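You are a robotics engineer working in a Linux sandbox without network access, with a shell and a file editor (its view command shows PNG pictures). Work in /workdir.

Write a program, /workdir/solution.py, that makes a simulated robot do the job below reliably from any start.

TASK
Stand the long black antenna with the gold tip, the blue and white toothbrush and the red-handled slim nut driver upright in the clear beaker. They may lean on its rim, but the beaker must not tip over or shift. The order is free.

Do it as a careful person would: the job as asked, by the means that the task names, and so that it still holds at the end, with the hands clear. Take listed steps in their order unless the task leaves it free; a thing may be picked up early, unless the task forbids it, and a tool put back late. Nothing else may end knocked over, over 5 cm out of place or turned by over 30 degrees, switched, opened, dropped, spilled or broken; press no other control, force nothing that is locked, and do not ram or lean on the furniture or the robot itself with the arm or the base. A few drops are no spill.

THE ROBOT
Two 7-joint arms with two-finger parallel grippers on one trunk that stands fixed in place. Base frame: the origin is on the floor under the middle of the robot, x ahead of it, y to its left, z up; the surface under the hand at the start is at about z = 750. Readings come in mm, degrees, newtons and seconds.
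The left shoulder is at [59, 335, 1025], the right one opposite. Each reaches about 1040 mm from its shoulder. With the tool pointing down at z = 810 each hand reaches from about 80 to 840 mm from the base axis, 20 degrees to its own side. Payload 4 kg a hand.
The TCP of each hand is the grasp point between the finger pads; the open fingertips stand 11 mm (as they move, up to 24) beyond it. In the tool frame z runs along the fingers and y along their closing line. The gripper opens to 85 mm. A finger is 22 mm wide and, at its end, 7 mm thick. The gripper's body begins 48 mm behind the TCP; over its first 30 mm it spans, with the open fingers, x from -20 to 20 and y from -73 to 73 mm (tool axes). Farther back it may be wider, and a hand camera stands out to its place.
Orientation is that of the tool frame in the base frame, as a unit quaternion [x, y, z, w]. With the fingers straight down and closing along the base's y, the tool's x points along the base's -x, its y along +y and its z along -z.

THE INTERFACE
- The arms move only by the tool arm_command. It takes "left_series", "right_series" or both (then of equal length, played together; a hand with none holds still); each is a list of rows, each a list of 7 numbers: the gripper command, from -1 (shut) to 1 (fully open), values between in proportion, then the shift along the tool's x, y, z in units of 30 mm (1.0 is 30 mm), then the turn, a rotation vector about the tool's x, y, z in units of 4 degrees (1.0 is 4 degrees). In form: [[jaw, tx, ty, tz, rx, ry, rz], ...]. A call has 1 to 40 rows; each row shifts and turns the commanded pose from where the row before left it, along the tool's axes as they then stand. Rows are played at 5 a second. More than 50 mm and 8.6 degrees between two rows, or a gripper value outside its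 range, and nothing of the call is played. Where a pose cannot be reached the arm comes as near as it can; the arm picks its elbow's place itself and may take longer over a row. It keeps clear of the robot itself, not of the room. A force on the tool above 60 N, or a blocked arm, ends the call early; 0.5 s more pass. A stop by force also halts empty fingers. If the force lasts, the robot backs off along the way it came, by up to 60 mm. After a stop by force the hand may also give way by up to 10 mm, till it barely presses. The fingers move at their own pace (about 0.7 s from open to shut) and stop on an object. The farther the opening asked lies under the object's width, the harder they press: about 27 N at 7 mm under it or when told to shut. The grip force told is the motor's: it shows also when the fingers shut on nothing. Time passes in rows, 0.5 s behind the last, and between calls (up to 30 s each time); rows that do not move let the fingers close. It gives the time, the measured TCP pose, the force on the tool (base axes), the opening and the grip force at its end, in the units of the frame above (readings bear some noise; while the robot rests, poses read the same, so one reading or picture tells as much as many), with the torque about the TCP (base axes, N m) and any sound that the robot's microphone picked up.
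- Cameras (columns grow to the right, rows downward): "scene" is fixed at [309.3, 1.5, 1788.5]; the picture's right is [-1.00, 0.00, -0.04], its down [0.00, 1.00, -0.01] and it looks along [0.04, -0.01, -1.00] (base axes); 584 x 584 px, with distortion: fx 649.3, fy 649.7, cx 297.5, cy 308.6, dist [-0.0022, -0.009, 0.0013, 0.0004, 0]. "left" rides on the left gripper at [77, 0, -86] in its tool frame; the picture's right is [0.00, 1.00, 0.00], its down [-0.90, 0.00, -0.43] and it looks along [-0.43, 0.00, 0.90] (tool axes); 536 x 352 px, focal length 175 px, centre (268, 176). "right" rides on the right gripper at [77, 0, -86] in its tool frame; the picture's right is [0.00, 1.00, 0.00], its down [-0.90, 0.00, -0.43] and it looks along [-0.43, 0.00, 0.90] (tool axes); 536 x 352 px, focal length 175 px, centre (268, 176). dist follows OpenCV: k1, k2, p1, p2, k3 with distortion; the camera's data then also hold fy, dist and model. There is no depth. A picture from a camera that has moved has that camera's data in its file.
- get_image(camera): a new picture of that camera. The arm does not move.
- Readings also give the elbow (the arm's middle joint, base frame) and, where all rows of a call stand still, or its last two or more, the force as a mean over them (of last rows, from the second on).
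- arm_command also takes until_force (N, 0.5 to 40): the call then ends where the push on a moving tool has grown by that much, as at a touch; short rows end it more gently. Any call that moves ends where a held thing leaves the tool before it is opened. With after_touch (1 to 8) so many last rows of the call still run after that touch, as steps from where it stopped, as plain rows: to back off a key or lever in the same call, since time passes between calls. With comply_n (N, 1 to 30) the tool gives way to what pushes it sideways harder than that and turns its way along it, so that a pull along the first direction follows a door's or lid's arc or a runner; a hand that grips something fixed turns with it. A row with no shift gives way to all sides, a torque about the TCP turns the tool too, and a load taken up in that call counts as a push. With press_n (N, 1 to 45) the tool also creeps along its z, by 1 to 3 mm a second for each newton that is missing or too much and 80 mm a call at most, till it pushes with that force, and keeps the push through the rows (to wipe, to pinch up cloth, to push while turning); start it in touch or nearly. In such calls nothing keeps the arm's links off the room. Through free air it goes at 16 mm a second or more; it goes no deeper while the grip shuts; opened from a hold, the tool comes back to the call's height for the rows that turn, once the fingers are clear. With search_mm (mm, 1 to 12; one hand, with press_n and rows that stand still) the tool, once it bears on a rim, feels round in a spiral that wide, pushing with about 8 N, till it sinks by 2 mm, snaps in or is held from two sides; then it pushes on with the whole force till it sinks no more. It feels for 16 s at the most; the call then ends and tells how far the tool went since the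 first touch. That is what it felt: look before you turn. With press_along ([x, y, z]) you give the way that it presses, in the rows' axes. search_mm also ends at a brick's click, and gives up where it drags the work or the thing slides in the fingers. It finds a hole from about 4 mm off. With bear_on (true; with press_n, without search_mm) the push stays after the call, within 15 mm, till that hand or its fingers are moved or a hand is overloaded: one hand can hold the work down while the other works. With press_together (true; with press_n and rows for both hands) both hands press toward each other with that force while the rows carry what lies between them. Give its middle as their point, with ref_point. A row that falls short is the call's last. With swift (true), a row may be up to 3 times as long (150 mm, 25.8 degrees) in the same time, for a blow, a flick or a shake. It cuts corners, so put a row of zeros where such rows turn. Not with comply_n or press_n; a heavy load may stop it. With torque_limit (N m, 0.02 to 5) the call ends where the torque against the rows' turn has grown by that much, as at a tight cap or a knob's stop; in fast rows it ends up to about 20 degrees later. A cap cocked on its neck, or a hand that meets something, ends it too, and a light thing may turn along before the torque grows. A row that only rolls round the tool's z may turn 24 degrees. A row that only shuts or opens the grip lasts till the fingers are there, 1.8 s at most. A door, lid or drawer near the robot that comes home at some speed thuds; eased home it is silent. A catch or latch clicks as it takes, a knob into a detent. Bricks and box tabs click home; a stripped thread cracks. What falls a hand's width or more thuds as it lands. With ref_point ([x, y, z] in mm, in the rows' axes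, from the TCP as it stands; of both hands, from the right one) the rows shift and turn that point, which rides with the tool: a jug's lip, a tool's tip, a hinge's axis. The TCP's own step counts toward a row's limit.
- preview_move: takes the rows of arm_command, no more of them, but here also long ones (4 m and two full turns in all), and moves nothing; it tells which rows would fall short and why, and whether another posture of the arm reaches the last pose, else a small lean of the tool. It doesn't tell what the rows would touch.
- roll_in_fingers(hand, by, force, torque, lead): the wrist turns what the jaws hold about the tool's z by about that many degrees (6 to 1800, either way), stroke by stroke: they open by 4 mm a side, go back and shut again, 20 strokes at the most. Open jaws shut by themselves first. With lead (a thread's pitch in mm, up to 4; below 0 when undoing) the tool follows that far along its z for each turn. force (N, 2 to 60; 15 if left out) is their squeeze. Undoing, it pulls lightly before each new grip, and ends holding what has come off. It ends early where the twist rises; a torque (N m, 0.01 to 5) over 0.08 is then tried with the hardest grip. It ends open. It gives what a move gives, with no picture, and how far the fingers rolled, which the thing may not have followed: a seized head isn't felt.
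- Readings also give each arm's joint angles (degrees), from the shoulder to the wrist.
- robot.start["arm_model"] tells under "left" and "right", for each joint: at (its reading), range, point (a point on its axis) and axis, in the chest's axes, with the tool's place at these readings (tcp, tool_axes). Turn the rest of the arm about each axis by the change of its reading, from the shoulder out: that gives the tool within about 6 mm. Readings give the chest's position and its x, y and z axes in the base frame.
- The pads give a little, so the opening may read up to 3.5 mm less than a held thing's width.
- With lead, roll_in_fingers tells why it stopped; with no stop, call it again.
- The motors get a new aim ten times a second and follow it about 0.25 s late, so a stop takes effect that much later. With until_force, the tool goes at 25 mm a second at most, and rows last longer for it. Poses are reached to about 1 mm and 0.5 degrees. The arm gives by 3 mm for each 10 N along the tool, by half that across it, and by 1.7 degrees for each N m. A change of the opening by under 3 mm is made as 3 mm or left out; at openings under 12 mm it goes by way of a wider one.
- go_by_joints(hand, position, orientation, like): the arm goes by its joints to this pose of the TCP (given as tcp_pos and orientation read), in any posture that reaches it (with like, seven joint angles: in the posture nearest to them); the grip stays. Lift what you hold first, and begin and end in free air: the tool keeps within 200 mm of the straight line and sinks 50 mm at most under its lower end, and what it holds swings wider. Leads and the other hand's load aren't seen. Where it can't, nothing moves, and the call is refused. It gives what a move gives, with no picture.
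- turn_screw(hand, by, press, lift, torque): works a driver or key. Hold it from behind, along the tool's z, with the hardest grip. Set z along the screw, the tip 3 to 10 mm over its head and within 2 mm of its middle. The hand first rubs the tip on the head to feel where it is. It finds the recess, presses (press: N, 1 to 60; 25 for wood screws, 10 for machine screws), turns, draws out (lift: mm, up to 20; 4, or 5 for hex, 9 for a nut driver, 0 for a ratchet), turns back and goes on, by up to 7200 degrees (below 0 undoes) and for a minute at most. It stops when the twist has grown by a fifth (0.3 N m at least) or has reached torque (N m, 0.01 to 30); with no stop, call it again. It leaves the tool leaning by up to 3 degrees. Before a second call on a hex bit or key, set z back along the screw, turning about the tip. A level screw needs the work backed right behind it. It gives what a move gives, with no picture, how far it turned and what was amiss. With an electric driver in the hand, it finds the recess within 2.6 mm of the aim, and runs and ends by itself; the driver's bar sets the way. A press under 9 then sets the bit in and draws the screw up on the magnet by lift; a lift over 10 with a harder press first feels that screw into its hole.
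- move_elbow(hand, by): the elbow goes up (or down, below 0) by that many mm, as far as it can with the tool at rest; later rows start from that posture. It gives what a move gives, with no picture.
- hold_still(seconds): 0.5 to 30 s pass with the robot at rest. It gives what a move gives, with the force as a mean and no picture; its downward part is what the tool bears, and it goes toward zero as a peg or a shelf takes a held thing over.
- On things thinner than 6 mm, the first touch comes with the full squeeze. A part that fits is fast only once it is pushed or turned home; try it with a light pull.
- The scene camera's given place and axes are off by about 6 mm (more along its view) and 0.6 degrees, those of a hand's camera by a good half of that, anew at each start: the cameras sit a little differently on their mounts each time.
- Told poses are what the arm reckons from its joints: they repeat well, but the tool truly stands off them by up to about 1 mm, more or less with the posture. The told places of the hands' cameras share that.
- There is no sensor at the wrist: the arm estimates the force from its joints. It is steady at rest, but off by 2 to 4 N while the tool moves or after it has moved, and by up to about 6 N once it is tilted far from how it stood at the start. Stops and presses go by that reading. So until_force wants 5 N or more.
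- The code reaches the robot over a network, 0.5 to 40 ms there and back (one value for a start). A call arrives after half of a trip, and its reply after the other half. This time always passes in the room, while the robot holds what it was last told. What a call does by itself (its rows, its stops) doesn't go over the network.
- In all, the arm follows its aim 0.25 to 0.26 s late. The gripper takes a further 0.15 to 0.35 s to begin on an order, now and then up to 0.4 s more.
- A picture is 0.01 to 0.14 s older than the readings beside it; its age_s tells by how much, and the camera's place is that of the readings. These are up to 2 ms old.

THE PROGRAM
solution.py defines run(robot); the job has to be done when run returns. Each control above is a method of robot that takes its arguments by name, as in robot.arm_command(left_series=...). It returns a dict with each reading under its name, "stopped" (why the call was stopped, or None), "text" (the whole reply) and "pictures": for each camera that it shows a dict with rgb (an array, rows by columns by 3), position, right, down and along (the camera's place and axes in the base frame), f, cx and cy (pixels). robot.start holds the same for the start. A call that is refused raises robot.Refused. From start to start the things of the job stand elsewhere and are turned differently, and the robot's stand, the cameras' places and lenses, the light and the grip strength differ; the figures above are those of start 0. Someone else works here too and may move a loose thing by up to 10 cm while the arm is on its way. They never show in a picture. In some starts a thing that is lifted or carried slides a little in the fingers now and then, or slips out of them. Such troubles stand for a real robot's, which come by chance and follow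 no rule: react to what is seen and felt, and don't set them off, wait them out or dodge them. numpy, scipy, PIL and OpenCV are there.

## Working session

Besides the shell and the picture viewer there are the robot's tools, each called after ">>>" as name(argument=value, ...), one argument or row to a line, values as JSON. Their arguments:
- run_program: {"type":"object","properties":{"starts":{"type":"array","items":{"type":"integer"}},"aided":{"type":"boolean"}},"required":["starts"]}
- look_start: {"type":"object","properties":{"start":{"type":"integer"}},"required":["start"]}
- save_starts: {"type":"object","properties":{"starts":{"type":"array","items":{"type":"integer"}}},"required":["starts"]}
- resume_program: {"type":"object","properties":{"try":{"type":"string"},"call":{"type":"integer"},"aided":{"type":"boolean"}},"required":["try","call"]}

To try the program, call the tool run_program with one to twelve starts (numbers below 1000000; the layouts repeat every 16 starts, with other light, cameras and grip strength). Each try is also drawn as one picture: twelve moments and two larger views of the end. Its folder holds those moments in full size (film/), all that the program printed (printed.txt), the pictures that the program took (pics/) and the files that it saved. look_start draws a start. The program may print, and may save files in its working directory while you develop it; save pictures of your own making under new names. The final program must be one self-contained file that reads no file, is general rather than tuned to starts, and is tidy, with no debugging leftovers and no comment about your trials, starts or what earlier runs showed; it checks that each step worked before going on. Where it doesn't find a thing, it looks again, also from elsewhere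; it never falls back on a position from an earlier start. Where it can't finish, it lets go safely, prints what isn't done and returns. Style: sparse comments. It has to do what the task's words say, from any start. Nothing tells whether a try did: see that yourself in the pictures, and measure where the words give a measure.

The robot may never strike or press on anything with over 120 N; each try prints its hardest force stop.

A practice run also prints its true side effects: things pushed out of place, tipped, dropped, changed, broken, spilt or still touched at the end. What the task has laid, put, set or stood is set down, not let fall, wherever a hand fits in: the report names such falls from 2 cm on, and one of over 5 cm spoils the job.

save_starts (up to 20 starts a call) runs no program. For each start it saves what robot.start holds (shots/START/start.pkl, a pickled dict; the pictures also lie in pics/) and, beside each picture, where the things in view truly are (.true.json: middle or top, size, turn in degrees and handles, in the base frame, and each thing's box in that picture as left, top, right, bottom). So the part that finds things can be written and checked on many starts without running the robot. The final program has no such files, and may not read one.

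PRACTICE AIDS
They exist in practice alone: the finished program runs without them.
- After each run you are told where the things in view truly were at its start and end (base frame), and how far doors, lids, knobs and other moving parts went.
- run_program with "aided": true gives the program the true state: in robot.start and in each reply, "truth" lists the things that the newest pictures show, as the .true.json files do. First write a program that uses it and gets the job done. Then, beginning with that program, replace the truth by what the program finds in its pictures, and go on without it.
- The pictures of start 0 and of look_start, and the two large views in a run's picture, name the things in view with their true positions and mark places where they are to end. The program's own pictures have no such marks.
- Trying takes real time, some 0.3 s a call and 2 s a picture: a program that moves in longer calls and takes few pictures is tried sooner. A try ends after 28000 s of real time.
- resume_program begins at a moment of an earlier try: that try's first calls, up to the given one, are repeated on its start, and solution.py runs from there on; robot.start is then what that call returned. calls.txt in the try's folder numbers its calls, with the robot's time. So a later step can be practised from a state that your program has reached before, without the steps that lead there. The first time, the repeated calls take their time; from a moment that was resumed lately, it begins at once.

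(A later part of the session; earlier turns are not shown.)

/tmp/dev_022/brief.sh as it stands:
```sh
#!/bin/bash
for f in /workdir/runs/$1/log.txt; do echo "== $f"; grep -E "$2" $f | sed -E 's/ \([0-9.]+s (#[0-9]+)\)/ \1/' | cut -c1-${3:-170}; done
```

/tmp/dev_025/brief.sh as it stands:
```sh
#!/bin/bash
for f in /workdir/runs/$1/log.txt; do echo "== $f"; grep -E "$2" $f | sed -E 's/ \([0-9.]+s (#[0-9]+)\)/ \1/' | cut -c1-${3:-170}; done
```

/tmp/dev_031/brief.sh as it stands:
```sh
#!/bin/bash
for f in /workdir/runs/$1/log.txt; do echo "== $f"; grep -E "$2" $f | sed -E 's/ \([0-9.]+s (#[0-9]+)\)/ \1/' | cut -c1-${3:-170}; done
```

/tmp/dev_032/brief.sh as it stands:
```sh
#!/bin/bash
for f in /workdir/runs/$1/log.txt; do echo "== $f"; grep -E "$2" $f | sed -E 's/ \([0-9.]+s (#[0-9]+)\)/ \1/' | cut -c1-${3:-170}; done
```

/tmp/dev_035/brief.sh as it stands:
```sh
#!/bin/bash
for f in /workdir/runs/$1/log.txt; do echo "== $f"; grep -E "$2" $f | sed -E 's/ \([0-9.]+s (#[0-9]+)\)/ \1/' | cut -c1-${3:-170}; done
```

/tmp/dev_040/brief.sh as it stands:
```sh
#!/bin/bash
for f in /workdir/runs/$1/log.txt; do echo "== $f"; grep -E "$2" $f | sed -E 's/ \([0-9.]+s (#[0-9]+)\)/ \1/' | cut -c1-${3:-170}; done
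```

```bash
cd /workdir && for s in 373 375 379 377; do dev/brief.sh "040_start$s" "PRINT|STOP|BARRED|pick |SLIP|laying|any_grasp|across|has_moved|fit_held (ant|tooth)|lower|IN |check_hold False" 178; done
```

```text
== /workdir/runs/040_start373/log.txt
[ 102] pick nut driver True w5.6 F24.7 z24.5 #35
[ 141] lower True foot[ -1.  -13.3   2.5] lean1.9@-77 want foot[  0.  -13.7   6.3] lean2.0@-90 F[0.5, -0.3, 7.9] #55
      IN nut driver foot[ -1.4 -12.5   3.1] lean1.1@132 mid[ 332.  -256.9  831.1]  lost=[] #76
[ 212] pick antenna True w7.6 F27.0 z24.5 #87
[ 215]   STOP 89 arm_command stopped in row 7 (left hand): the held thing left the tool; the commanded p | None
[ 215] SLIP antenna mid [472. 211. 850.] axis [-1.   0.3 -0. ]
[ 215] PRINT Setback: the antenna is not in the fingers
      IN nut driver foot[ -2.8 -10.6   3.1] lean0.9@-40 mid[ 332.5 -256.8  831.1]  lost=['antenna'] #105
[ 315] pick antenna True w7.1 F26.4 z24.4 #131
[ 337] fit_held antenna wide=False q0.03 -0.01 ev-0.8 d[-0.2 -0.  -2.8] r[-4.3  0.3 -0.2] mid[ 364.  -109.5  958.3] foot[ 367.1 -111.6  855.4] lean1.2@137  #141
[ 337] fit_held antenna wide=True q0.69 -0.01 ev8.2 d[-92.3  -7.8 -35.4] r[80.  11.8 -7.2] mid[383.2 -83.5 866.3] foot[ 381.8 -105.5  765.7] lean13.2@85  #141
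[ 346]   STOP 144 go_by_joints stopped (left hand): the held thing left the tool; the commanded pose is no | None
[ 346] SLIP antenna mid [400. -36. 916.] axis [0.  0.2 1. ]
[ 346] PRINT Setback: the antenna is not in the fingers
      IN nut driver foot[  1.2 -14.9   3.4] lean2.9@157 mid[ 331.7 -258.3  831.3]  lost=['antenna'] #172
[ 468] pick antenna True w7.1 F26.6 z24.6 #200
[ 504] fit_held antenna wide=False q0.58 0.36 ev8.7 d[-0.1 -0.  -2.7] r[10.2  2.4  0.1] mid[ 436.2 -146.7  958.3] foot[ 433.8 -149.7  855.4] lean2.5@30  #216
[ 504] fit_held antenna wide=True q0.63 0.36 ev9.1 d[-4.5 -0.5 -2.5] r[-148.9  -12.9    1.7] mid[ 436.4 -147.1  953.9] foot[ 447.8 -154.6  851.8] lean8.5@149  #216
[ 510] fit_held antenna wide=False q0.63 0.51 ev9.9 d[-0.3  0.   0.1] r[-6.6 -1.6 -0.1] mid[ 326.  -226.   945.2] foot[ 329.2 -226.9  842.2] lean1.2@-169  #218
[ 518] fit_held antenna wide=False q0.60 0.51 ev7.5 d[ 0.9  0.  -0.7] r[-0.8 -0.2  0.2] mid[ 327.6 -226.3  902.9] foot[ 329.8 -229.6  800. ] lean1.3@114  #221
[ 527] lower True foot[-4.4 11.2  2.3] lean9.6@111 want foot[-4.6 12.6  6.6] lean9.2@110 F[1.3, 0.2, 5.0] #224
      IN nut driver foot[  1.5 -18.2   3. ] lean0.4@177 mid[ 335.5 -263.3  831. ] 
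      IN antenna foot[ 21.  -17.3   5.2] lean37.4@133 mid[ 313.  -215.1  836.3]  lost=[] #246
[ 597] pick toothbrush True w9.9 F26.5 z24.9 #256
[ 600]   STOP 258 arm_command stopped in row 5 (left hand): the held thing left the tool; the commanded p | None
[ 600] SLIP toothbrush mid [588.  11. 828.] axis [ 0.8 -0.6 -0. ]
[ 600] PRINT Setback: the toothbrush is not in the fingers
      IN nut driver foot[  1.3 -17.    3.1] lean0.5@-173 mid[ 335.  -262.8  831.1] 
      IN antenna foot[ 18.3 -15.8   5.1] lean35.7@132 mid[ 312.3 -215.6  838. ]  lost=['toothbrush'] #279
[ 715] pick toothbrush True w9.9 F27.0 z24.6 #313
[ 744] fit_held toothbrush wide=False q0.39 0.36 ev3.8 d[2.1 0.  0.8] r[-0.1  0.1  0.1] mid[ 442.2 -126.8  948.4] foot[ 420.1 -120.1  856.3] lean14.1@-17  #326
[ 749] fit_held toothbrush wide=False q0.50 0.44 ev5.2 d[ 0.4  0.  -0.9] r[0.  0.1 0. ] mid[ 378.9 -241.2  932.2] foot[ 356.8 -235.6  839.9] lean13.9@-14  #328
[ 755] fit_held toothbrush wide=False q0.49 0.47 ev4.6 d[-1.3  0.  -0. ] r[ 0.  -0.4 -0. ] mid[ 368.4 -239.9  889.4] foot[ 346.2 -234.6  797.2] lean13.9@-13  #330
[ 764]   STOP 333 arm_command stopped in row 7 (left hand): the force on the tool changed by as much as w | None
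[ 764] lower True foot[ 0.7 15.8  6. ] lean16.4@-15 want foot[ 1.3 16.2  6.9] lean16.3@-15 F[1.7, -1.2, 5.5] #334
      IN nut driver foot[  1.  -17.8   3. ] lean0.3@121 mid[ 335.3 -263.2  831. ] 
      IN antenna foot[ 19.2 -19.2   5.2] lean38.6@130 mid[ 312.3 -214.3  834.8] 
      IN toothbrush foot[-14.1  18.8   4.5] lean29.0@-13 mid[ 365.3 -237.   837.7]  lost=[] #361
[ 845] PRINT All three stand in the beaker.
== /workdir/runs/040_start375/log.txt
[ 143] pick nut driver True w5.9 F38.7 z25.6 #58
[ 147]   STOP 60 arm_command stopped in row 6 (left hand): the held thing left the tool; the commanded p | None
[ 147] SLIP nut driver mid [350. -59. 852.] axis [ 1.  -0.1  0. ]
[ 147] PRINT Setback: the nut driver is not in the fingers
[ 267] pick nut driver True w5.6 F38.6 z23.8 #116
[ 270]   STOP 118 arm_command stopped in row 5 (left hand): the held thing left the tool; the commanded p | None
[ 270] SLIP nut driver mid [364. -22. 840.] axis [ 1.  -0.1 -0. ]
[ 270] PRINT Setback: the nut driver is not in the fingers
[ 400] pick nut driver True w5.6 F38.0 z23.8 #183
[ 451] lower True foot[ -9.4 -10.9   1.7] lean1.9@-124 want foot[ -8.8 -10.5   6.3] lean2.0@-130 F[-0.7, -1.2, 0.4] #207
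      IN nut driver foot[ -9.  -13.6   3. ] lean0.3@-47 mid[ 336.  -160.1  831. ]  lost=[] #227
[ 530] pick antenna True w6.8 F40.1 z23.9 #243
[ 557] fit_held antenna wide=False q0.62 0.51 ev9.7 d[1.9 0.3 0.7] r[ 6.1 -0.2  0.6] mid[409.3 -25.7 960.8] foot[407.8 -26.4 857.8] lean0.8@91  #256
[ 562] fit_held antenna wide=False q0.58 0.48 ev9.2 d[ 2.5  0.3 -0.4] r[-8.   0.   0.2] mid[ 334.3 -133.5  947.1] foot[ 334.9 -133.9  844.1] lean1.3@142  #258
[ 562] fit_held antenna wide=True q0.58 0.48 ev9.2 d[-10.3  -1.2  -0.6] r[-4.4  0.3 -1.5] mid[ 333.5 -133.3  934.2] foot[ 336.8 -135.2  831.2] lean3.1@147  #258
[ 570] fit_held antenna wide=False q0.62 0.58 ev9.0 d[-2.8 -0.3 -0.4] r[ 1.1  0.2 -0.4] mid[ 335.1 -134.3  899.2] foot[ 335.5 -135.   796.2] lean1.4@138  #261
[ 578]   STOP 264 arm_command stopped in row 9 (left hand): the force on the tool changed by as much as w | None
[ 579] lower True foot[-8.5  9.4  5.3] lean9.1@128 want foot[-8.6 10.3  6.6] lean8.8@130 F[-3.3, -3.7, 4.4] #265
      IN nut driver foot[-10.4 -12.7   3.1] lean0.4@-9 mid[ 334.5 -158.9  831.1] 
      IN antenna foot[-8.9 -1.8  4.3] lean21.9@89 mid[ 337.7 -108.4  849.5]  lost=[] #287
[ 663] pick toothbrush False w85.1 F0.1 #304
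[ 680] pick toothbrush True w10.1 F40.6 z23.9 #313
[ 711] fit_held toothbrush wide=False q0.38 0.36 ev3.3 d[ 1.5  0.  -0.3] r[0.1 0.3 0.1] mid[ 359.2 -284.8  951.9] foot[ 348.6 -281.3  857.5] lean6.7@-18  #328
[ 716] fit_held toothbrush wide=False q0.42 0.41 ev4.1 d[-0.   0.  -0.5] r[0.  0.5 0.1] mid[ 369.3 -154.9  934.8] foot[ 358.7 -151.8  840.5] lean6.7@-17  #330
[ 722] fit_held toothbrush wide=False q0.39 0.38 ev3.2 d[ 0.8  0.  -0.7] r[0.  0.7 0.1] mid[ 366.2 -153.8  894. ] foot[ 355.5 -151.   799.7] lean6.6@-15  #332
[ 731] lower True foot[ 5.1 -1.1  3.3] lean13.6@-21 want foot[ 4.9 -1.8  6.8] lean13.7@-20 F[-0.9, -0.9, 2.2] #335
      IN nut driver foot[ -8.3 -10.4   3.3] lean2.3@-53 mid[ 338.2 -159.1  831.2] 
      IN antenna foot[-3.7 -2.9  4.3] lean21.9@93 mid[ 340.6 -109.8  849.6] 
      IN toothbrush foot[ 5.9 -2.6  3.8] lean13.7@-20 mid[ 371.6 -156.5  846.1]  lost=[] #359
[ 803] PRINT All three stand in the beaker.
== /workdir/runs/040_start379/log.txt
[ 135] pick nut driver False w85.2 F0.1 #50
[ 168]   STOP 58 arm_command stopped in row 12 (left hand): the force on the tool changed by as much as  | None
[ 170] pick nut driver True w5.7 F41.7 z24.2 #60
[ 211] lower True foot[  4.6 -12.6   4. ] lean1.9@-71 want foot[  4.7 -12.9   6.3] lean2.0@-70 F[-3.6, 8.5, 2.5] #79
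      IN nut driver foot[  7.1 -10.8   3.3] lean2.5@-143 mid[ 521.7 -261.2  831.2]  lost=[] #100
[ 280] pick antenna True w7.2 F43.2 z24.1 #111
[ 310] fit_held antenna wide=False q0.13 -0.02 ev0.5 d[ 0.6  0.1 -1.2] r[-4.2 -8.9  0.1] mid[ 570.8 -121.1  959.7] foot[ 562.4 -136.3  858.1] lean9.6@67  #126
[ 310] fit_held antenna wide=True q0.28 -0.02 ev4.1 d[-23.   -8.2 -41.3] r[-116.9  -54.8  -79. ] mid[ 548.2 -166.6  945. ] foot[ 496.3 -252.1  920.2] lean76.8@58  #126
[ 310] check_hold False beaker [ 517.3 -248.3] w6.3  #126
[ 337] fit_held antenna wide=False q0.07 -0.00 ev-0.4 d[-2.3 -0.3  5.6] r[ 9.4  4.7 -0.3] mid[ 572.7 -111.9  956.6] foot[ 571.1 -104.2  853.9] lean4.2@-91  #139
[ 337] fit_held antenna wide=True q0.25 -0.00 ev3.1 d[-18.   -5.5 -37.7] r[149.8  29.8  92.2] mid[ 551.9 -163.3  948.5] foot[ 500.  -242.1  907.1] lean66.6@56  #139
[ 337] check_hold False beaker [ 517.3 -248.3] w6.3  #139
[ 361] fit_held antenna wide=False q0.08 -0.00 ev-0.2 d[-1.1 -0.2  6.3] r[18.6  4.1 -0.1] mid[ 572.8 -111.7  957.7] foot[ 570.2 -105.   855. ] lean3.8@-82  #151
[ 361] fit_held antenna wide=True q0.26 -0.00 ev3.0 d[-12.8  -2.6 -25. ] r[115.9 -15.1  74.2] mid[ 558.9 -152.4  953.6] foot[ 516.4 -233.6  906.5] lean62.3@62  #151
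[ 361] check_hold False beaker [ 517.3 -248.3] w6.3  #151
[ 388] fit_held antenna wide=False q0.13 -0.03 ev0.5 d[-1.7 -0.2 -2.9] r[-6.6 -7.2 -0.3] mid[ 570.  -122.3  957.2] foot[ 563.  -134.5  855.1] lean7.8@67  #164
[ 388] fit_held antenna wide=True q0.47 -0.03 ev5.5 d[-43.5   8.7 -58.1] r[ 52.  -53.7   6. ] mid[ 565.3 -187.3  921. ] foot[ 572.1 -269.   858.6] lean52.2@96  #164
[ 418] fit_held antenna wide=False q0.50 0.27 ev5.6 d[-7.6 -3.5 -0. ] r[ 0.2  1.1 -0.7] mid[ 553.  -114.1  951. ] foot[ 548.8 -113.8  848.1] lean2.1@-28  #176
[ 418] fit_held antenna wide=True q0.50 0.27 ev5.6 d[-7.6 -3.5 -0. ] r[ 0.2  1.1 -0.7] mid[ 553.  -114.1  951. ] foot[ 548.8 -113.8  848.1] lean2.1@-28  #176
[ 423] fit_held antenna wide=False q0.48 -0.11 ev5.7 d[-0.9 -1.5 -0.5] r[-2.6 -3.1  1.2] mid[ 538.8 -247.5  943.6] foot[ 540.  -254.   840.8] lean3.0@114  #178
[ 423] fit_held antenna wide=True q0.44 -0.11 ev6.1 d[17.6 11.   2.3] r[26.5  6.4  8.8] mid[ 537.3 -245.4  966.2] foot[ 520.4 -259.   865.5] lean11.6@35  #178
[ 430] fit_held antenna wide=False q0.50 0.46 ev4.4 d[-4.5 -2.2 -0.7] r[-5.5 -1.3 -0.9] mid[ 536.2 -242.8  897.7] foot[ 535.4 -244.3  794.7] lean0.1@156  #181
[ 439] lower True foot[15.2  3.7  4. ] lean7.5@15 want foot[15.   4.   6.5] lean7.3@15 F[-2.1, 3.6, 3.4] #184
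      IN nut driver foot[17.5 -2.1  6.8] lean32.2@-172 mid[ 493.6 -256.2  822.8] 
      IN antenna foot[-24.8   0.7   5.1] lean36.6@16 mid[ 552.3 -231.7  837.4]  lost=[] #205
[ 532] pick toothbrush True w9.9 F44.1 z23.7 #225
[ 558] has_moved antenna MOVED #236
[ 558] check_hold False beaker [ 517.1 -248.1] w9.9  #236
      IN nut driver foot[ 12.5 -14.1   6.5] lean29.0@175 mid[ 491.8 -258.9  824.7] 
      IN antenna foot[-24.7   0.7   5.1] lean35.9@16 mid[ 551.2 -231.7  838.1]  lost=[] #254
[ 642] fit_held toothbrush wide=False q0.30 0.26 ev3.2 d[ 1.2 -0.   1.5] r[-0.2 -1.3 -0.2] mid[ 493.1 -163.4  946.6] foot[ 475.9 -146.6  854.7] lean14.7@-44  #272
[ 648] fit_held toothbrush wide=False q0.44 0.43 ev4.1 d[ 2. -0.  0.] r[-0.  -0.1 -0. ] mid[ 557.3 -278.4  931.7] foot[ 539.2 -260.4  840.2] lean15.6@-45  #274
[ 653] fit_held toothbrush wide=False q0.33 0.32 ev2.4 d[ 1.3  0.  -0.5] r[-0.   0.8  0. ] mid[ 549.3 -268.9  890.8] foot[ 530.2 -249.9  799.7] lean16.4@-45  #276
[ 661]   STOP 279 arm_command stopped in row 7 (right hand): the force on the tool changed by as much as  | None
[ 662] lower True foot[5.5 6.9 5.9] lean18.5@-46 want foot[4.9 6.4 7. ] lean18.6@-45 F[-0.7, -1.2, -1.6] #280
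      IN nut driver foot[ -0.7 -13.5   5.1] lean16.9@173 mid[ 492.4 -259.2  829.7] 
      IN antenna foot[-24.9   2.2   5.1] lean35.6@15 mid[ 550.  -231.5  838.1] 
      IN toothbrush foot[-2.6 24.   4.8] lean34.9@-62 mid[ 538.2 -272.4  832.7]  lost=[] #307
[ 738] PRINT All three stand in the beaker.
== /workdir/runs/040_start377/log.txt
[ 122] pick nut driver True w5.5 F21.1 z23.9 #49
[ 175] lower True foot[  5.  -12.7   3.3] lean2.0@-73 want foot[  4.7 -12.9   6.3] lean2.0@-70 F[3.0, -1.9, 10.4] #74
[ 179] BARRED right [105] [[-32.0, 11.0, 292.0, 181.0, 52.0, -18.0], [141.0, -0.0, 224.0, 178.0, 375.0, 295.0]]
[ 179] BARRED right [75] [[-32.0, 11.0, 292.0, 181.0, 52.0, 12.0], [141.0, -0.0, 224.0, 178.0, 375.0, 325.0]]
      IN nut driver foot[  5.5 -15.2   3.2] lean2.0@98 mid[ 437.  -210.1  831.2]  lost=[] #106
[ 274] pick antenna True w7.5 F22.6 z24.2 #121
[ 296] fit_held antenna wide=False q0.56 0.48 ev8.8 d[ 2.3  0.3 -0.6] r[4.7 0.3 0.4] mid[535.1 -94.8 961.3] foot[527.2 -92.6 858.6] lean3.7@-12  #133
[ 301] fit_held antenna wide=False q0.66 0.56 ev10.1 d[-0.3 -0.1 -0.2] r[-11.9  -0.3  -0.1] mid[ 461.8 -201.   943.5] foot[ 453.4 -200.1  840.8] lean3.9@-0  #135
[ 309] fit_held antenna wide=False q0.67 0.63 ev9.4 d[-0.7 -0.1 -0.2] r[-4.9 -0.1  0. ] mid[ 458.  -200.5  900.6] foot[ 450.  -199.2  797.9] lean3.7@-5  #138
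[ 317] lower True foot[15.4 -1.4  3.2] lean7.4@-5 want foot[15.5 -1.4  6.5] lean7.3@-5 F[3.7, -1.2, 4.7] #141
      IN nut driver foot[ 4.  -9.4  3.4] lean2.9@-74 mid[ 437.  -210.6  831.3] 
      IN antenna foot[18.2 -2.   3.4] lean5.9@-3 mid[ 462.2 -200.3  855.7]  lost=[] #165
[ 406] pick toothbrush False w84.8 F0.1 #178
[ 426] pick toothbrush True w10.0 F22.7 z24.4 #187
[ 447] has_moved nut driver MOVED #198
[ 447] check_hold False beaker [ 431.8 -197.4] w10.0  #198
      IN nut driver foot[  5.2 -13.    3.1] lean0.4@29 mid[ 437.5 -210.   831. ] 
      IN antenna foot[19.2 -1.4  3.3] lean5.5@-9 mid[ 462.5 -200.6  855.7]  lost=[] #214
[ 521] fit_held toothbrush wide=False q0.47 0.44 ev3.7 d[ 1.7 -0.   0.5] r[-0.   0.4 -0.1] mid[418.  -57.4 952.1] foot[428.9 -60.8 857.8] lean6.9@163  #228
[ 526] fit_held toothbrush wide=False q0.45 0.42 ev4.4 d[-0.2 -0.  -0.9] r[-0.  -0.3  0. ] mid[ 406.3 -189.6  934.4] foot[ 416.4 -193.9  840. ] lean6.7@157  #230
[ 533] has_moved nut driver MOVED #233
[ 533] check_hold False beaker [ 431.8 -197.3] w10.0  #233
[ 533] lower False foot[-11.1   3.2  48.9] lean6.9@161 want foot[-4.9  1.8  6.8] lean13.7@160 F[3.8, -1.0, 1.9] #233
      IN nut driver foot[  5.3 -10.    3.1] lean1.0@-118 mid[ 436.9 -208.3  831.1] 
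      IN antenna foot[17.9 -0.4  3.4] lean5.9@-6 mid[ 462.4 -199.1  855.6]  lost=[] #250
[ 621] fit_held toothbrush wide=False q0.41 0.39 ev2.7 d[-1.8  0.   0.4] r[-0.1  0.5 -0. ] mid[418.3 -57.1 947.7] foot[431.6 -57.6 853.7] lean8.1@178  #268
[ 626] fit_held toothbrush wide=False q0.34 0.24 ev2.0 d[-1.8 -0.  -0.1] r[-0.   1.2 -0. ] mid[ 406.1 -186.1  933.1] foot[ 418.9 -185.1  838.9] lean7.8@-175  #270
[ 633] fit_held toothbrush wide=False q0.23 0.18 ev1.0 d[1.6 0.  0.9] r[-0.1  0.5 -0. ] mid[ 412.9 -186.7  894.6] foot[ 426.5 -187.7  800.6] lean8.2@176  #273
[ 642] lower True foot[-0.1  8.2  3.4] lean16.0@175 want foot[-0.4  8.1  6.9] lean15.9@175 F[5.6, 1.3, 4.8] #276
      IN nut driver foot[ 3.2 -9.7  3.3] lean2.6@-65 mid[ 437.1 -210.4  831.2] 
      IN antenna foot[18.5 -1.6  3.4] lean6.0@-4 mid[ 463.2 -200.1  855.6] 
      IN toothbrush foot[12.9  3.9  4.4] lean26.9@161 mid[ 404.7 -179.5  839.2]  lost=[] #299
[ 716] PRINT All three stand in the beaker.
```

```bash
cd /workdir; ls; cat build.sh; wc -l dev/p*_*.py; ls runs | tail -15
```

```text
build.sh
dev
pics
runs
shots
solution.py
start0
#!/bin/bash
cd /workdir
cat dev/p[0-9]_*.py > solution.py
if [ "$1" != final ]; then cat dev/z_log.py >> solution.py; fi
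python -m pyflakes solution.py 2>/dev/null; python -c "import ast;ast.parse(open('solution.py').read())"
  226 dev/p1_kin.py
  123 dev/p2_models.py
  409 dev/p3_vision.py
  223 dev/p4_motion.py
  350 dev/p5_plan.py
  492 dev/p6_job.py
 1823 total
039_start367
039_start368
039_start369
040_start370
040_start371
040_start372
040_start373
040_start374
040_start375
040_start376
040_start377
040_start378
040_start379
040_start380
040_start381
```

```bash
cd /workdir; cat dev/p6_job.py
```

```text
# ---------------------------------------------------------------- the job

Held = namedtuple("Held", "item hand hold grasp")


class Job:
    SWEEP = [(400, -80), (400, 220), (400, -380), (650, 200), (650, -150), (450, 480), (620, -480)]

    def __init__(self, robot):
        self.robot, self.body = robot, Body(robot)
        self.world = World(self.body)
        self.mounts = {camera: np.eye(4) for camera in HANDS + ("scene",)}
        self.finger_views = {hand: [] for hand in HANDS}
        self.held, self.missed_from = None, []

    # Getting about

    def travel(self, hand, q):
        body, world = self.body, self.world
        solid, risk = grown(world.obstacles(), 12), world.drop_risk(body.load[hand])
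        try:
            body.travel(hand, q, [solid, world.halo()], risk, self.check_grip)
        except Barred:
            body.travel(hand, q, [solid, grown(world.halo(), -30)], risk, self.check_grip)

    def park(self, hand):
        parked = self.world.parked
        if np.abs(self.body.joints(hand) - parked[hand]).max() < rad(5):
            return
        try:
            self.travel(hand, parked[hand])
        except Barred:
            self.travel(OTHER[hand], parked[OTHER[hand]])
            self.travel(hand, parked[hand])

    def rise(self, hand):
        T = self.body.tool(hand)
        if T[2, 3] < TABLE + LIFT + 20 and T[2, 2] < -0.7:
            self.body.line(hand, shifted(T, (TABLE + LIFT + 25 - T[2, 3]) * UP))

    # Looking

    def look(self, camera, picture=None):
        body, hidden = self.body, []
        picture = picture or self.robot.get_image(camera=camera)["pictures"][camera]
        for hand in HANDS:
            links, gripper = body.arms[hand].spheres(body.joints(hand), gripper_spheres(min(body.width(hand), 85)))
            hidden += [gripper] if hand == camera else [links, gripper]
        view = View(picture, np.vstack(hidden), self.mounts[camera])
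        if camera in HANDS and body.width(camera) > 84 and len(self.finger_views[camera]) < 8:
            self.finger_views[camera].append(view)
            mount, sharpness = fit_mount(self.finger_views[camera], body.tool(camera))
            if sharpness > 0.6:
                self.mounts[camera], view.pose = mount, view.told @ mount
        self.world.note_bare(view)
        return view

    def aim(self, hand, q):
        self.travel(hand, q)
        if self.body.opening[hand] < 85:
            self.body.grip(hand, 85)

    def inspect(self, target, elevations=(90, 70, 55), distances=(215, 270, 340), first=None, cost=None):
        """A view of the target from a free hand, or None where neither gets there."""
        body, world = self.body, self.world
        hands = [hand for hand in HANDS if not self.held or self.held.hand != hand]
        for hand in sorted(hands, key=lambda hand: (hand != first, -body.arms[hand].side * target[1])):
            q = world.lookout(hand, target, elevations, distances, world.beside_parked(hand), cost)
            if q is not None:
                self.park(OTHER[hand])
                self.aim(hand, q)
                return self.look(hand)
        return None

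    def overviews(self, views):
        if views:
            yield views
        for hand in HANDS:
            self.park(hand)
        yield [self.look(camera) for camera in self.mounts]
        for x, y in self.SWEEP:
            view = self.inspect(np.array([x, y, TABLE]), distances=(330, 280, 380))
            if view:
                yield [view]

    def recognise(self, view, thing, near=None):
        """The thing's pose if this close view shows it beyond doubt, or shows it well enough where it is expected."""
        if near is not None:
            rating, T = rated([view], thing.edges, refit([view], thing, near, 4))
            return T if rating > 0.5 * thing.clear.rating else None
        rating, T = max(search(view, thing), key=lambda f: f[0])
        return T if rating > thing.clear.rating and evenness(view, thing, T) > thing.clear.evenness else None

    def size_up(self, item, view):
        """(rating, pose) of a dropped item, flat or propped, from this view and one more from aside."""
        rating, flat = max(search(view, item), key=lambda f: f[0])
        if rating < 0.5 * item.clear.rating:
            return 0, flat
        spot = item.middle(flat)

        def cost(tools):
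            along = unit(place(tools, CAMERA[None])[:, 0] - spot) @ flat[:3, 0]
            points = place(flat, item.spheres[::3, :3])
            return 4 * along ** 2 + self.world.sight_cost(tools, points, self.world.obstacles())

        aside = self.inspect(spot, (50, 60), cost=cost)
        if not aside:
            return rating * (self.recognise(view, item) is not None), flat
        views = [view, aside]
        rating, T = fit_resting(views, item, flat)
        flat = fit_lying(views, item, flat)
        if not item.propped(T) or agreement(views, item.edges, flat) > rating - 0.06:
            rating, T = max(rating, agreement(views, item.edges, flat)), flat
        self.world.dropped[item] = views
        return rating, T

    def locate(self, thing, views=()):
        """The thing's pose on the table and a close view of it, from wider and wider searches."""
        dismissed, dropped = [], self.world.dropped
        for group in self.overviews(views):
            for rating, T in leads(group, thing)[:3]:
                spot = thing.middle(T)
                if rating < 0.17 or sum(norm(spot - p) < 30 for p in dismissed) > 1:
                    continue
                for _ in range(3):
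                    again = any(norm(spot - p) < 30 for p in dismissed)
                    view = self.inspect(spot, (60, 75, 90)) if again else self.inspect(spot)
                    T = view and self.recognise(view, thing)
                    if view and (thing in dropped or (dropped and again and thing is not BEAKER)):
                        rating, resting = self.size_up(thing, view)
                        if rating > (0.5 if T is not None else 0.8) * thing.clear.rating:
                            return resting, view
                    if T is None:
                        break
                    if norm(thing.middle(T) - spot) < 30:
                        return T, view
                    spot = thing.middle(T)
                dismissed.append(spot)
        raise Missing(f"the {thing.name} was not found")

    def survey(self, first):
        """Two views of the beaker and what stands in it, across each other."""
        world, views = self.world, []
        target = world.beaker[:3, 3] + (85 if world.unsure or world.standing else 45) * UP

        def cost(tools):
            eyes = place(tools, CAMERA[None])[:, 0]
            way = unit((eyes - target) * (1, 1, 0))
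            alike = sum(4 * (way @ unit((view.pose[:3, 3] - target) * (1, 1, 0))) ** 2 for view in views)
            in_vain = sum(2 * (norm(eyes - eye, axis=1) < 120) for eye in self.missed_from)
            end_on, sights = 0, []
            for item, T in world.standing.items():
                end_on = end_on + short_of(-np.abs(unit(eyes - target) @ T[:3, 0]), -0.78, 0.1)
                points = place(world.beaker @ T, item.spheres[8::2, :3])
                sights.append(world.sight_cost(tools, points, world.upright_things(item)))
            return alike + in_vain + end_on + np.mean(sights or [world.sight_cost(tools, target[None], NOTHING)], 0)

        for hand in (first, OTHER[first]):
            view = self.inspect(target, (50, 62, 40, 32), (240, 290, 350), hand, cost)
            views += [view] if view else []
        if not views:
            raise Trouble("no hand can look at the beaker")
        return views

    def find_beaker(self, views=()):
        world = self.world
        world.beaker, top = self.locate(BEAKER, views)
        views = self.survey("right")
        world.beaker = fit_beaker([top] + views, world.beaker)
        self.check_contents(views)

    def check_beaker(self, first="right"):
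        """Makes sure of where the beaker is and of what stands in it, looking twice if something is missing."""
        world = self.world
        for _ in range(2):
            expected, views = set(world.standing), self.survey(first)
            rating, T = rated(views, BEAKER.edges, fit_beaker(views, world.beaker))
            if rating < BEAKER_SEEN:
                world.unsure = True
                self.find_beaker(views)
            else:
                world.beaker = T if norm(T - world.beaker) > 3 else (T + world.beaker) / 2
                self.check_contents(views)
            if expected.issubset(world.standing):
                break

    def check_contents(self, views):
        """Finds each item that was let go over the beaker in it or on its rim, or notes it as lost."""
        world = self.world
        upright = [view.for_upright() for view in views]
        for item, T in world.standing.items():
            world.standing[item] = fit_standing(upright, item, world.beaker, T)[1]
        for item in (item for item in ITEMS if item in world.standing or item in world.lost):
            rest = [view.without(grown(world.upright_things(but=item), 1)) for view in upright]
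            guesses = [world.standing.pop(item), None] if item in world.standing else [None]
            rating, T = max((fit_standing(rest, item, world.beaker, guess) for guess in guesses), key=lambda f: f[0])
            level, across = fit_across(rest, item, world.beaker)
            if level > max(rating + 0.08, item.clear.presence):
                world.lost.add(item)
                world.lying[item], world.dropped[item] = across, views
            elif presence(views, item, world.beaker @ T, rating) > item.clear.presence:
                world.standing[item] = T
                world.lost.discard(item)
            else:
                world.lost.add(item)
                world.dropped[item] = ()
        world.unsure = False
        self.missed_from = self.missed_from + [view.pose[:3, 3] for view in views] if world.lost else []

    # Taking an item

    def holding(self):
        item, hand = self.held[:2]
        return 2 < self.body.width(hand) < 2 * item.profile[:, 3].max() + 3

    def check_grip(self):
        if self.held and not self.holding():
            raise Slip(f"the {self.held.item.name} is not in the fingers")

    def set_hold(self, hold):
        self.held = self.held._replace(hold=hold)
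        self.body.load[self.held.hand] = grown(place_spheres(hold, self.held.item.spheres[::2]), 3)

    def let_go(self, *spreads):
        hand = self.held.hand
        self.body.grip(hand, *(self.body.width(hand) + np.array(spreads)))
        self.held, self.body.load[hand] = None, NOTHING

    def find_again(self, item, hand):
        self.rise(hand)
        self.world.lying[item] = self.locate(item, [self.look(hand)])[0]

    def pick(self, item, plan):
        """Closes the fingers on the lying item; False where it turns out to lie elsewhere."""
        body, world, hand = self.body, self.world, plan.hand
        self.park(OTHER[hand])
        body.grip(hand, item.width(plan.settings[0]) + SPREAD)
        self.travel(hand, plan.joints)
        for height, tolerance in ((35, 15), (10, 8), (0, 7)):
            view, expected = self.look(hand), world.lying.pop(item)
            T = self.recognise(view, item, expected)
            if T is None or item.apart(T, expected) > tolerance:
                self.find_again(item, hand)
                return False
            world.lying[item] = T = T if height else expected
            G = grasp_pose(item, T, *plan.settings)
            above = shifted(G, height * UP)
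            if height and (body.line(hand, above, 15) or body.miss(hand, above) > 4):
                raise Trouble(f"the {hand} hand did not get down to the {item.name}")
        if body.line(hand, shifted(G, -1.5 * UP), step=1.5, until_force=6):
            body.line(hand, shifted(body.tool(hand), 0.5 * UP))
        del world.lying[item]
        if body.tool(hand)[2, 3] > G[2, 3] + 4:
            raise Trouble(f"the fingers landed on something beside the {item.name}")
        body.grip(hand, 0)
        world.lost.discard(item)
        G = body.tool(hand)
        hold = inverse(G) @ T
        self.held = Held(item, hand, None, G)
        self.set_hold(shifted(hold, -EY * place(hold, item.centre([plan.settings[0]]))[0, 1]))
        self.check_grip()
        return True

    def lift(self):
        """Lifts the item clear of the beaker; one that lay on the rim goes straight up past the others' tops."""
        item, hand, hold, G = self.held
        aside = self.world.way_clear(item, G @ hold, G)
        height = 160 if G[2, 3] > TABLE + RIM_Z else 15
        for by in ([2.5 * UP, aside + 2.5 * UP] if aside.any() else []) + [aside + height * UP]:
            self.body.line(hand, shifted(G, by), step=6)
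            self.check_grip()
        self.rise(hand)
        self.check_grip()

    def lay_down(self):
        """Lays the held item on open table, to be taken afresh."""
        item, hand, hold, _ = self.held
        way = self.world.laying(item, hand, hold)
        if not way:
            raise Trouble(f"no place to lay the {item.name} down")
        self.park(OTHER[hand])
        self.travel(hand, way[1])
        if not self.body.line(hand, shifted(way[0], 10 * UP), step=5, until_force=10):
            self.body.line(hand, shifted(way[0], -4 * UP), step=1.5, until_force=6)
        self.let_go(6, SPREAD)
        self.find_again(item, hand)

    # Standing it in the beaker

    def watch(self, track, joints, eyes_tried):
        """Brings the free hand's camera to where it sees the held item and the beaker from the side."""
        item, hand, hold, _ = self.held
        body, world = self.body, self.world
        holder = np.vstack([body.other(OTHER[hand], q) for q in joints])
        stages = np.array([body.tool(hand) @ hold, track[0], track[2]])
        points, holders = place(stages, item.spheres[::2, :3]), stages @ inverse(hold)
        hidden = [grown(np.vstack([place_spheres(T, gripper_spheres(8)), world.upright_things()]), 4) for T in holders]
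        target = points.mean((0, 1)) - 45 * UP

        def cost(tools):
            eyes = place(tools, CAMERA[None])[:, 0]
            askew = 1 - np.abs(unit((eyes - target) * (1, 1, 0)) @ holders[1, :3, 1])
            sight = np.mean([world.sight_cost(tools, *stage) for stage in zip(points, hidden)], 0)
            return sight + 2 * askew + sum(norm(eyes - eye, axis=1) < 100 for eye in eyes_tried)

        q = world.lookout(OTHER[hand], target, (40, 28, 52), (280, 330, 390), holder, cost)
        if q is None:
            raise Trouble(f"the {OTHER[hand]} hand cannot look at the {item.name}")
        self.aim(OTHER[hand], q)
        eyes_tried.append(place(body.tool(OTHER[hand]), CAMERA[None])[0])

    def check_hold(self, outside):
        """Updates how the item sits in the fingers and where the beaker is; False where either is in doubt."""
        item, hand, hold, _ = self.held
        body, world = self.body, self.world
        self.check_grip()
        view, expected = self.look(OTHER[hand]), body.tool(hand) @ hold
        rating, beaker = rated([view], BEAKER.edges, fit_beaker([view], world.beaker, 2))
        if rating < BEAKER_SEEN or norm(beaker - world.beaker) > 6:
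            world.unsure = True
            return False
        view = view.trued(BEAKER.middle(beaker), BEAKER.middle(world.beaker))
        for other, T in world.standing.items():
            rest = np.vstack([world.upright_things(but=other), place_spheres(expected, item.spheres)])
            if has_moved(view.for_upright().without(grown(rest, 2)), other, world.beaker, T):
                world.unsure = True
                return False
        things = world.upright_things()
        in_front = (things[:, :2] - item.middle(expected)[:2]) @ unit(view.pose[:2, 3] - world.beaker[:2, 3]) > 0
        view = view.for_upright().without(things[in_front])
        rating, T = rated([view], item.edges, fit_held(view, item, body.tool(hand), hold))
        if outside:
            better, slid = rated([view], item.edges, fit_held(view, item, body.tool(hand), hold, wide=True))
            if better > rating + 0.08 and evidence(view, item.edges, slid) > 1.1 * evidence(view, item.edges, T):
                if better < item.clear.held:
                    return False
                rating, T = better, slid
        if rating > max(rated([view], item.edges, expected)[0] + (0.03 if outside else 0.08), UPRIGHT_SEEN):
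            self.set_hold(inverse(body.tool(hand)) @ T)
        return rating > UPRIGHT_SEEN or not outside

    def approach(self, eyes_tried):
        """Brings the held item beside the beaker and looks it over; its track into the beaker, or None."""
        item, hand, hold, _ = self.held
        body, world = self.body, self.world
        slots = world.slots(item)
        way = world.insertion(item, hand, hold, slots, body.joints(hand), world.beside_parked(hand))
        if not way:
            raise Trouble(f"no way into the beaker for the {item.name}")
        self.park(OTHER[hand])
        self.travel(hand, way[2][0])
        self.watch(*way[1:], eyes_tried)
        if not self.check_hold(outside=True) or item.apart(self.held.hold, hold) > 30:
            return None
        way = world.insertion(item, hand, self.held.hold, slots, body.joints(hand), body.other(hand), body.tool(hand))
        return way and inverse(world.beaker) @ way[1]

    def bring(self, T, step, **options):
        """Moves the held item's foot straight to a pose in the beaker's frame; True where it got there."""
        item, hand, hold, _ = self.held
        goal = self.world.beaker @ T @ inverse(hold)
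        stopped = self.body.line(hand, goal, step, step / 2 + 0.5, hold[:3, 3], **options)
        self.check_grip()
        return not stopped and item.apart(self.in_beaker_frame(), T) < 4

    def in_beaker_frame(self):
        return inverse(self.world.beaker) @ self.body.tool(self.held.hand) @ self.held.hold

    def lower(self, track):
        """Follows the track down to the beaker's floor; False where something is amiss on the way."""
        item = self.held.item
        for T, step, options in ((track[0], 20, {}), (track[2], 4, {"until_force": 8})):
            if not self.bring(T, step, **options) or not self.check_hold(outside=not options):
                return False
            error = item.apart(self.in_beaker_frame(), T)
            if error > 20 or (error > 2 and not self.bring(T, 4)):
                return False
        if not self.bring(track[4], 4, until_force=8) or not self.bring(track[5], 2):
            return False
        if not self.bring(shifted(track[5], -HOVER * UP - 1.5 * track[5, :3, 0]), 0.8, until_force=5):
            self.bring(shifted(self.in_beaker_frame(), 0.4 * UP), 1)
        return True

    def back_out(self):
        T = self.in_beaker_frame()
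        if norm(T[:2, 3]) < RIM_OUTER + 25 and T[2, 3] < RIM_Z + 30 and T[2, 0] > 0.7:
            self.bring(shifted(T, T[:3, 0] * (RIM_Z + 35 - T[2, 3]) / T[2, 0]), 8)

    def insert(self):
        item, hand = self.held[:2]
        body, world, eyes_tried = self.body, self.world, []
        for _ in range(5):
            track = self.approach(eyes_tried)
            if track is not None and self.lower(track):
                break
            self.back_out()
            if world.unsure or (track is not None and world.standing):
                self.check_beaker()
        else:
            raise Trouble(f"the {item.name} did not get into the beaker")
        world.standing[item], world.unsure = shifted(track[5], -HOVER * UP), True
        self.let_go(4, 9, RELEASE)
        body.line(hand, body.tool(hand) @ pose(np.eye(3), -RETREAT * UP), step=10)
        self.check_beaker(OTHER[hand])

    # The whole job

    def stand(self, item):
        world = self.world
        if item not in world.lying:
            # A lost item that is not found on the table is looked for in the beaker again.
            world.unsure = item in world.lost
            world.lying[item] = self.locate(item)[0]
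            world.lost.discard(item)
            world.unsure = False
        world.arrange()
        plan = not item.propped(world.lying[item], 25) and world.plan(item, world.slots(item), world.grasps(item))
        spare = (not plan or plan.crowding > CROWDED) and world.any_grasp(item)
        if plan and spare and spare.crowding < plan.crowding - CROWDED:
            plan = None
        grasp = plan or spare
        if not grasp:
            del world.lying[item]
            raise Trouble(f"no way to take the {item.name}")
        try:
            if self.pick(item, grasp):
                self.lift()
                self.insert() if plan else self.lay_down()
        except (Trouble, self.robot.Refused):
            world.tried.append((item, grasp.hand, grasp.settings))
            raise

    def free_hands(self):
        """Gets both hands empty and into free air."""
        if self.held and self.holding():
            self.back_out()
            self.rise(self.held.hand)
            self.lay_down()
        elif self.held:
            self.world.lost.add(self.held.item)
            self.world.dropped[self.held.item] = ()
            self.world.unsure = True
            self.let_go(RELEASE)
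        for hand in HANDS:
            self.rise(hand)

    def attempt(self, step, *arguments):
        """Runs a step and gives what set it back, if anything."""
        try:
            step(*arguments)
        except Exception as why:
            print(f"Setback: {why}")
            return why
        return None

    def take_stock(self, views):
        world = self.world
        if world.beaker is None:
            self.find_beaker(views)
        for item in ITEMS:
            if item not in world.lying and item not in world.standing:
                world.lying[item] = self.locate(item, views)[0]

    def advance(self, item):
        self.free_hands()
        if self.world.beaker is None:
            self.find_beaker()
        elif self.world.unsure:
            self.check_beaker()
        if item not in self.world.standing:
            self.stand(item)

    def work(self):
        world, tries = self.world, dict.fromkeys(ITEMS, 0.0)
        self.attempt(self.take_stock, [self.look(name, self.robot.start["pictures"][name]) for name in self.mounts])
        while todo := [item for item in ITEMS if (item not in world.standing or world.unsure) and tries[item] < 12]:
            item = min(todo, key=lambda item: (item in world.standing, tries[item] // 4))
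            tries[item] += {Slip: 0.4, Missing: 4}.get(type(self.attempt(self.advance, item)), 1)
        for _ in range(3):
            if not self.attempt(self.free_hands):
                break
        for hand in HANDS:
            self.attempt(self.park, hand)
        missing = [item.name for item in ITEMS if item not in world.standing]
        print("Not done, not seen standing in the beaker: " + ", ".join(missing) if missing else
              "All three stand in the beaker.")


def run(robot):
    Job(robot).work()
```

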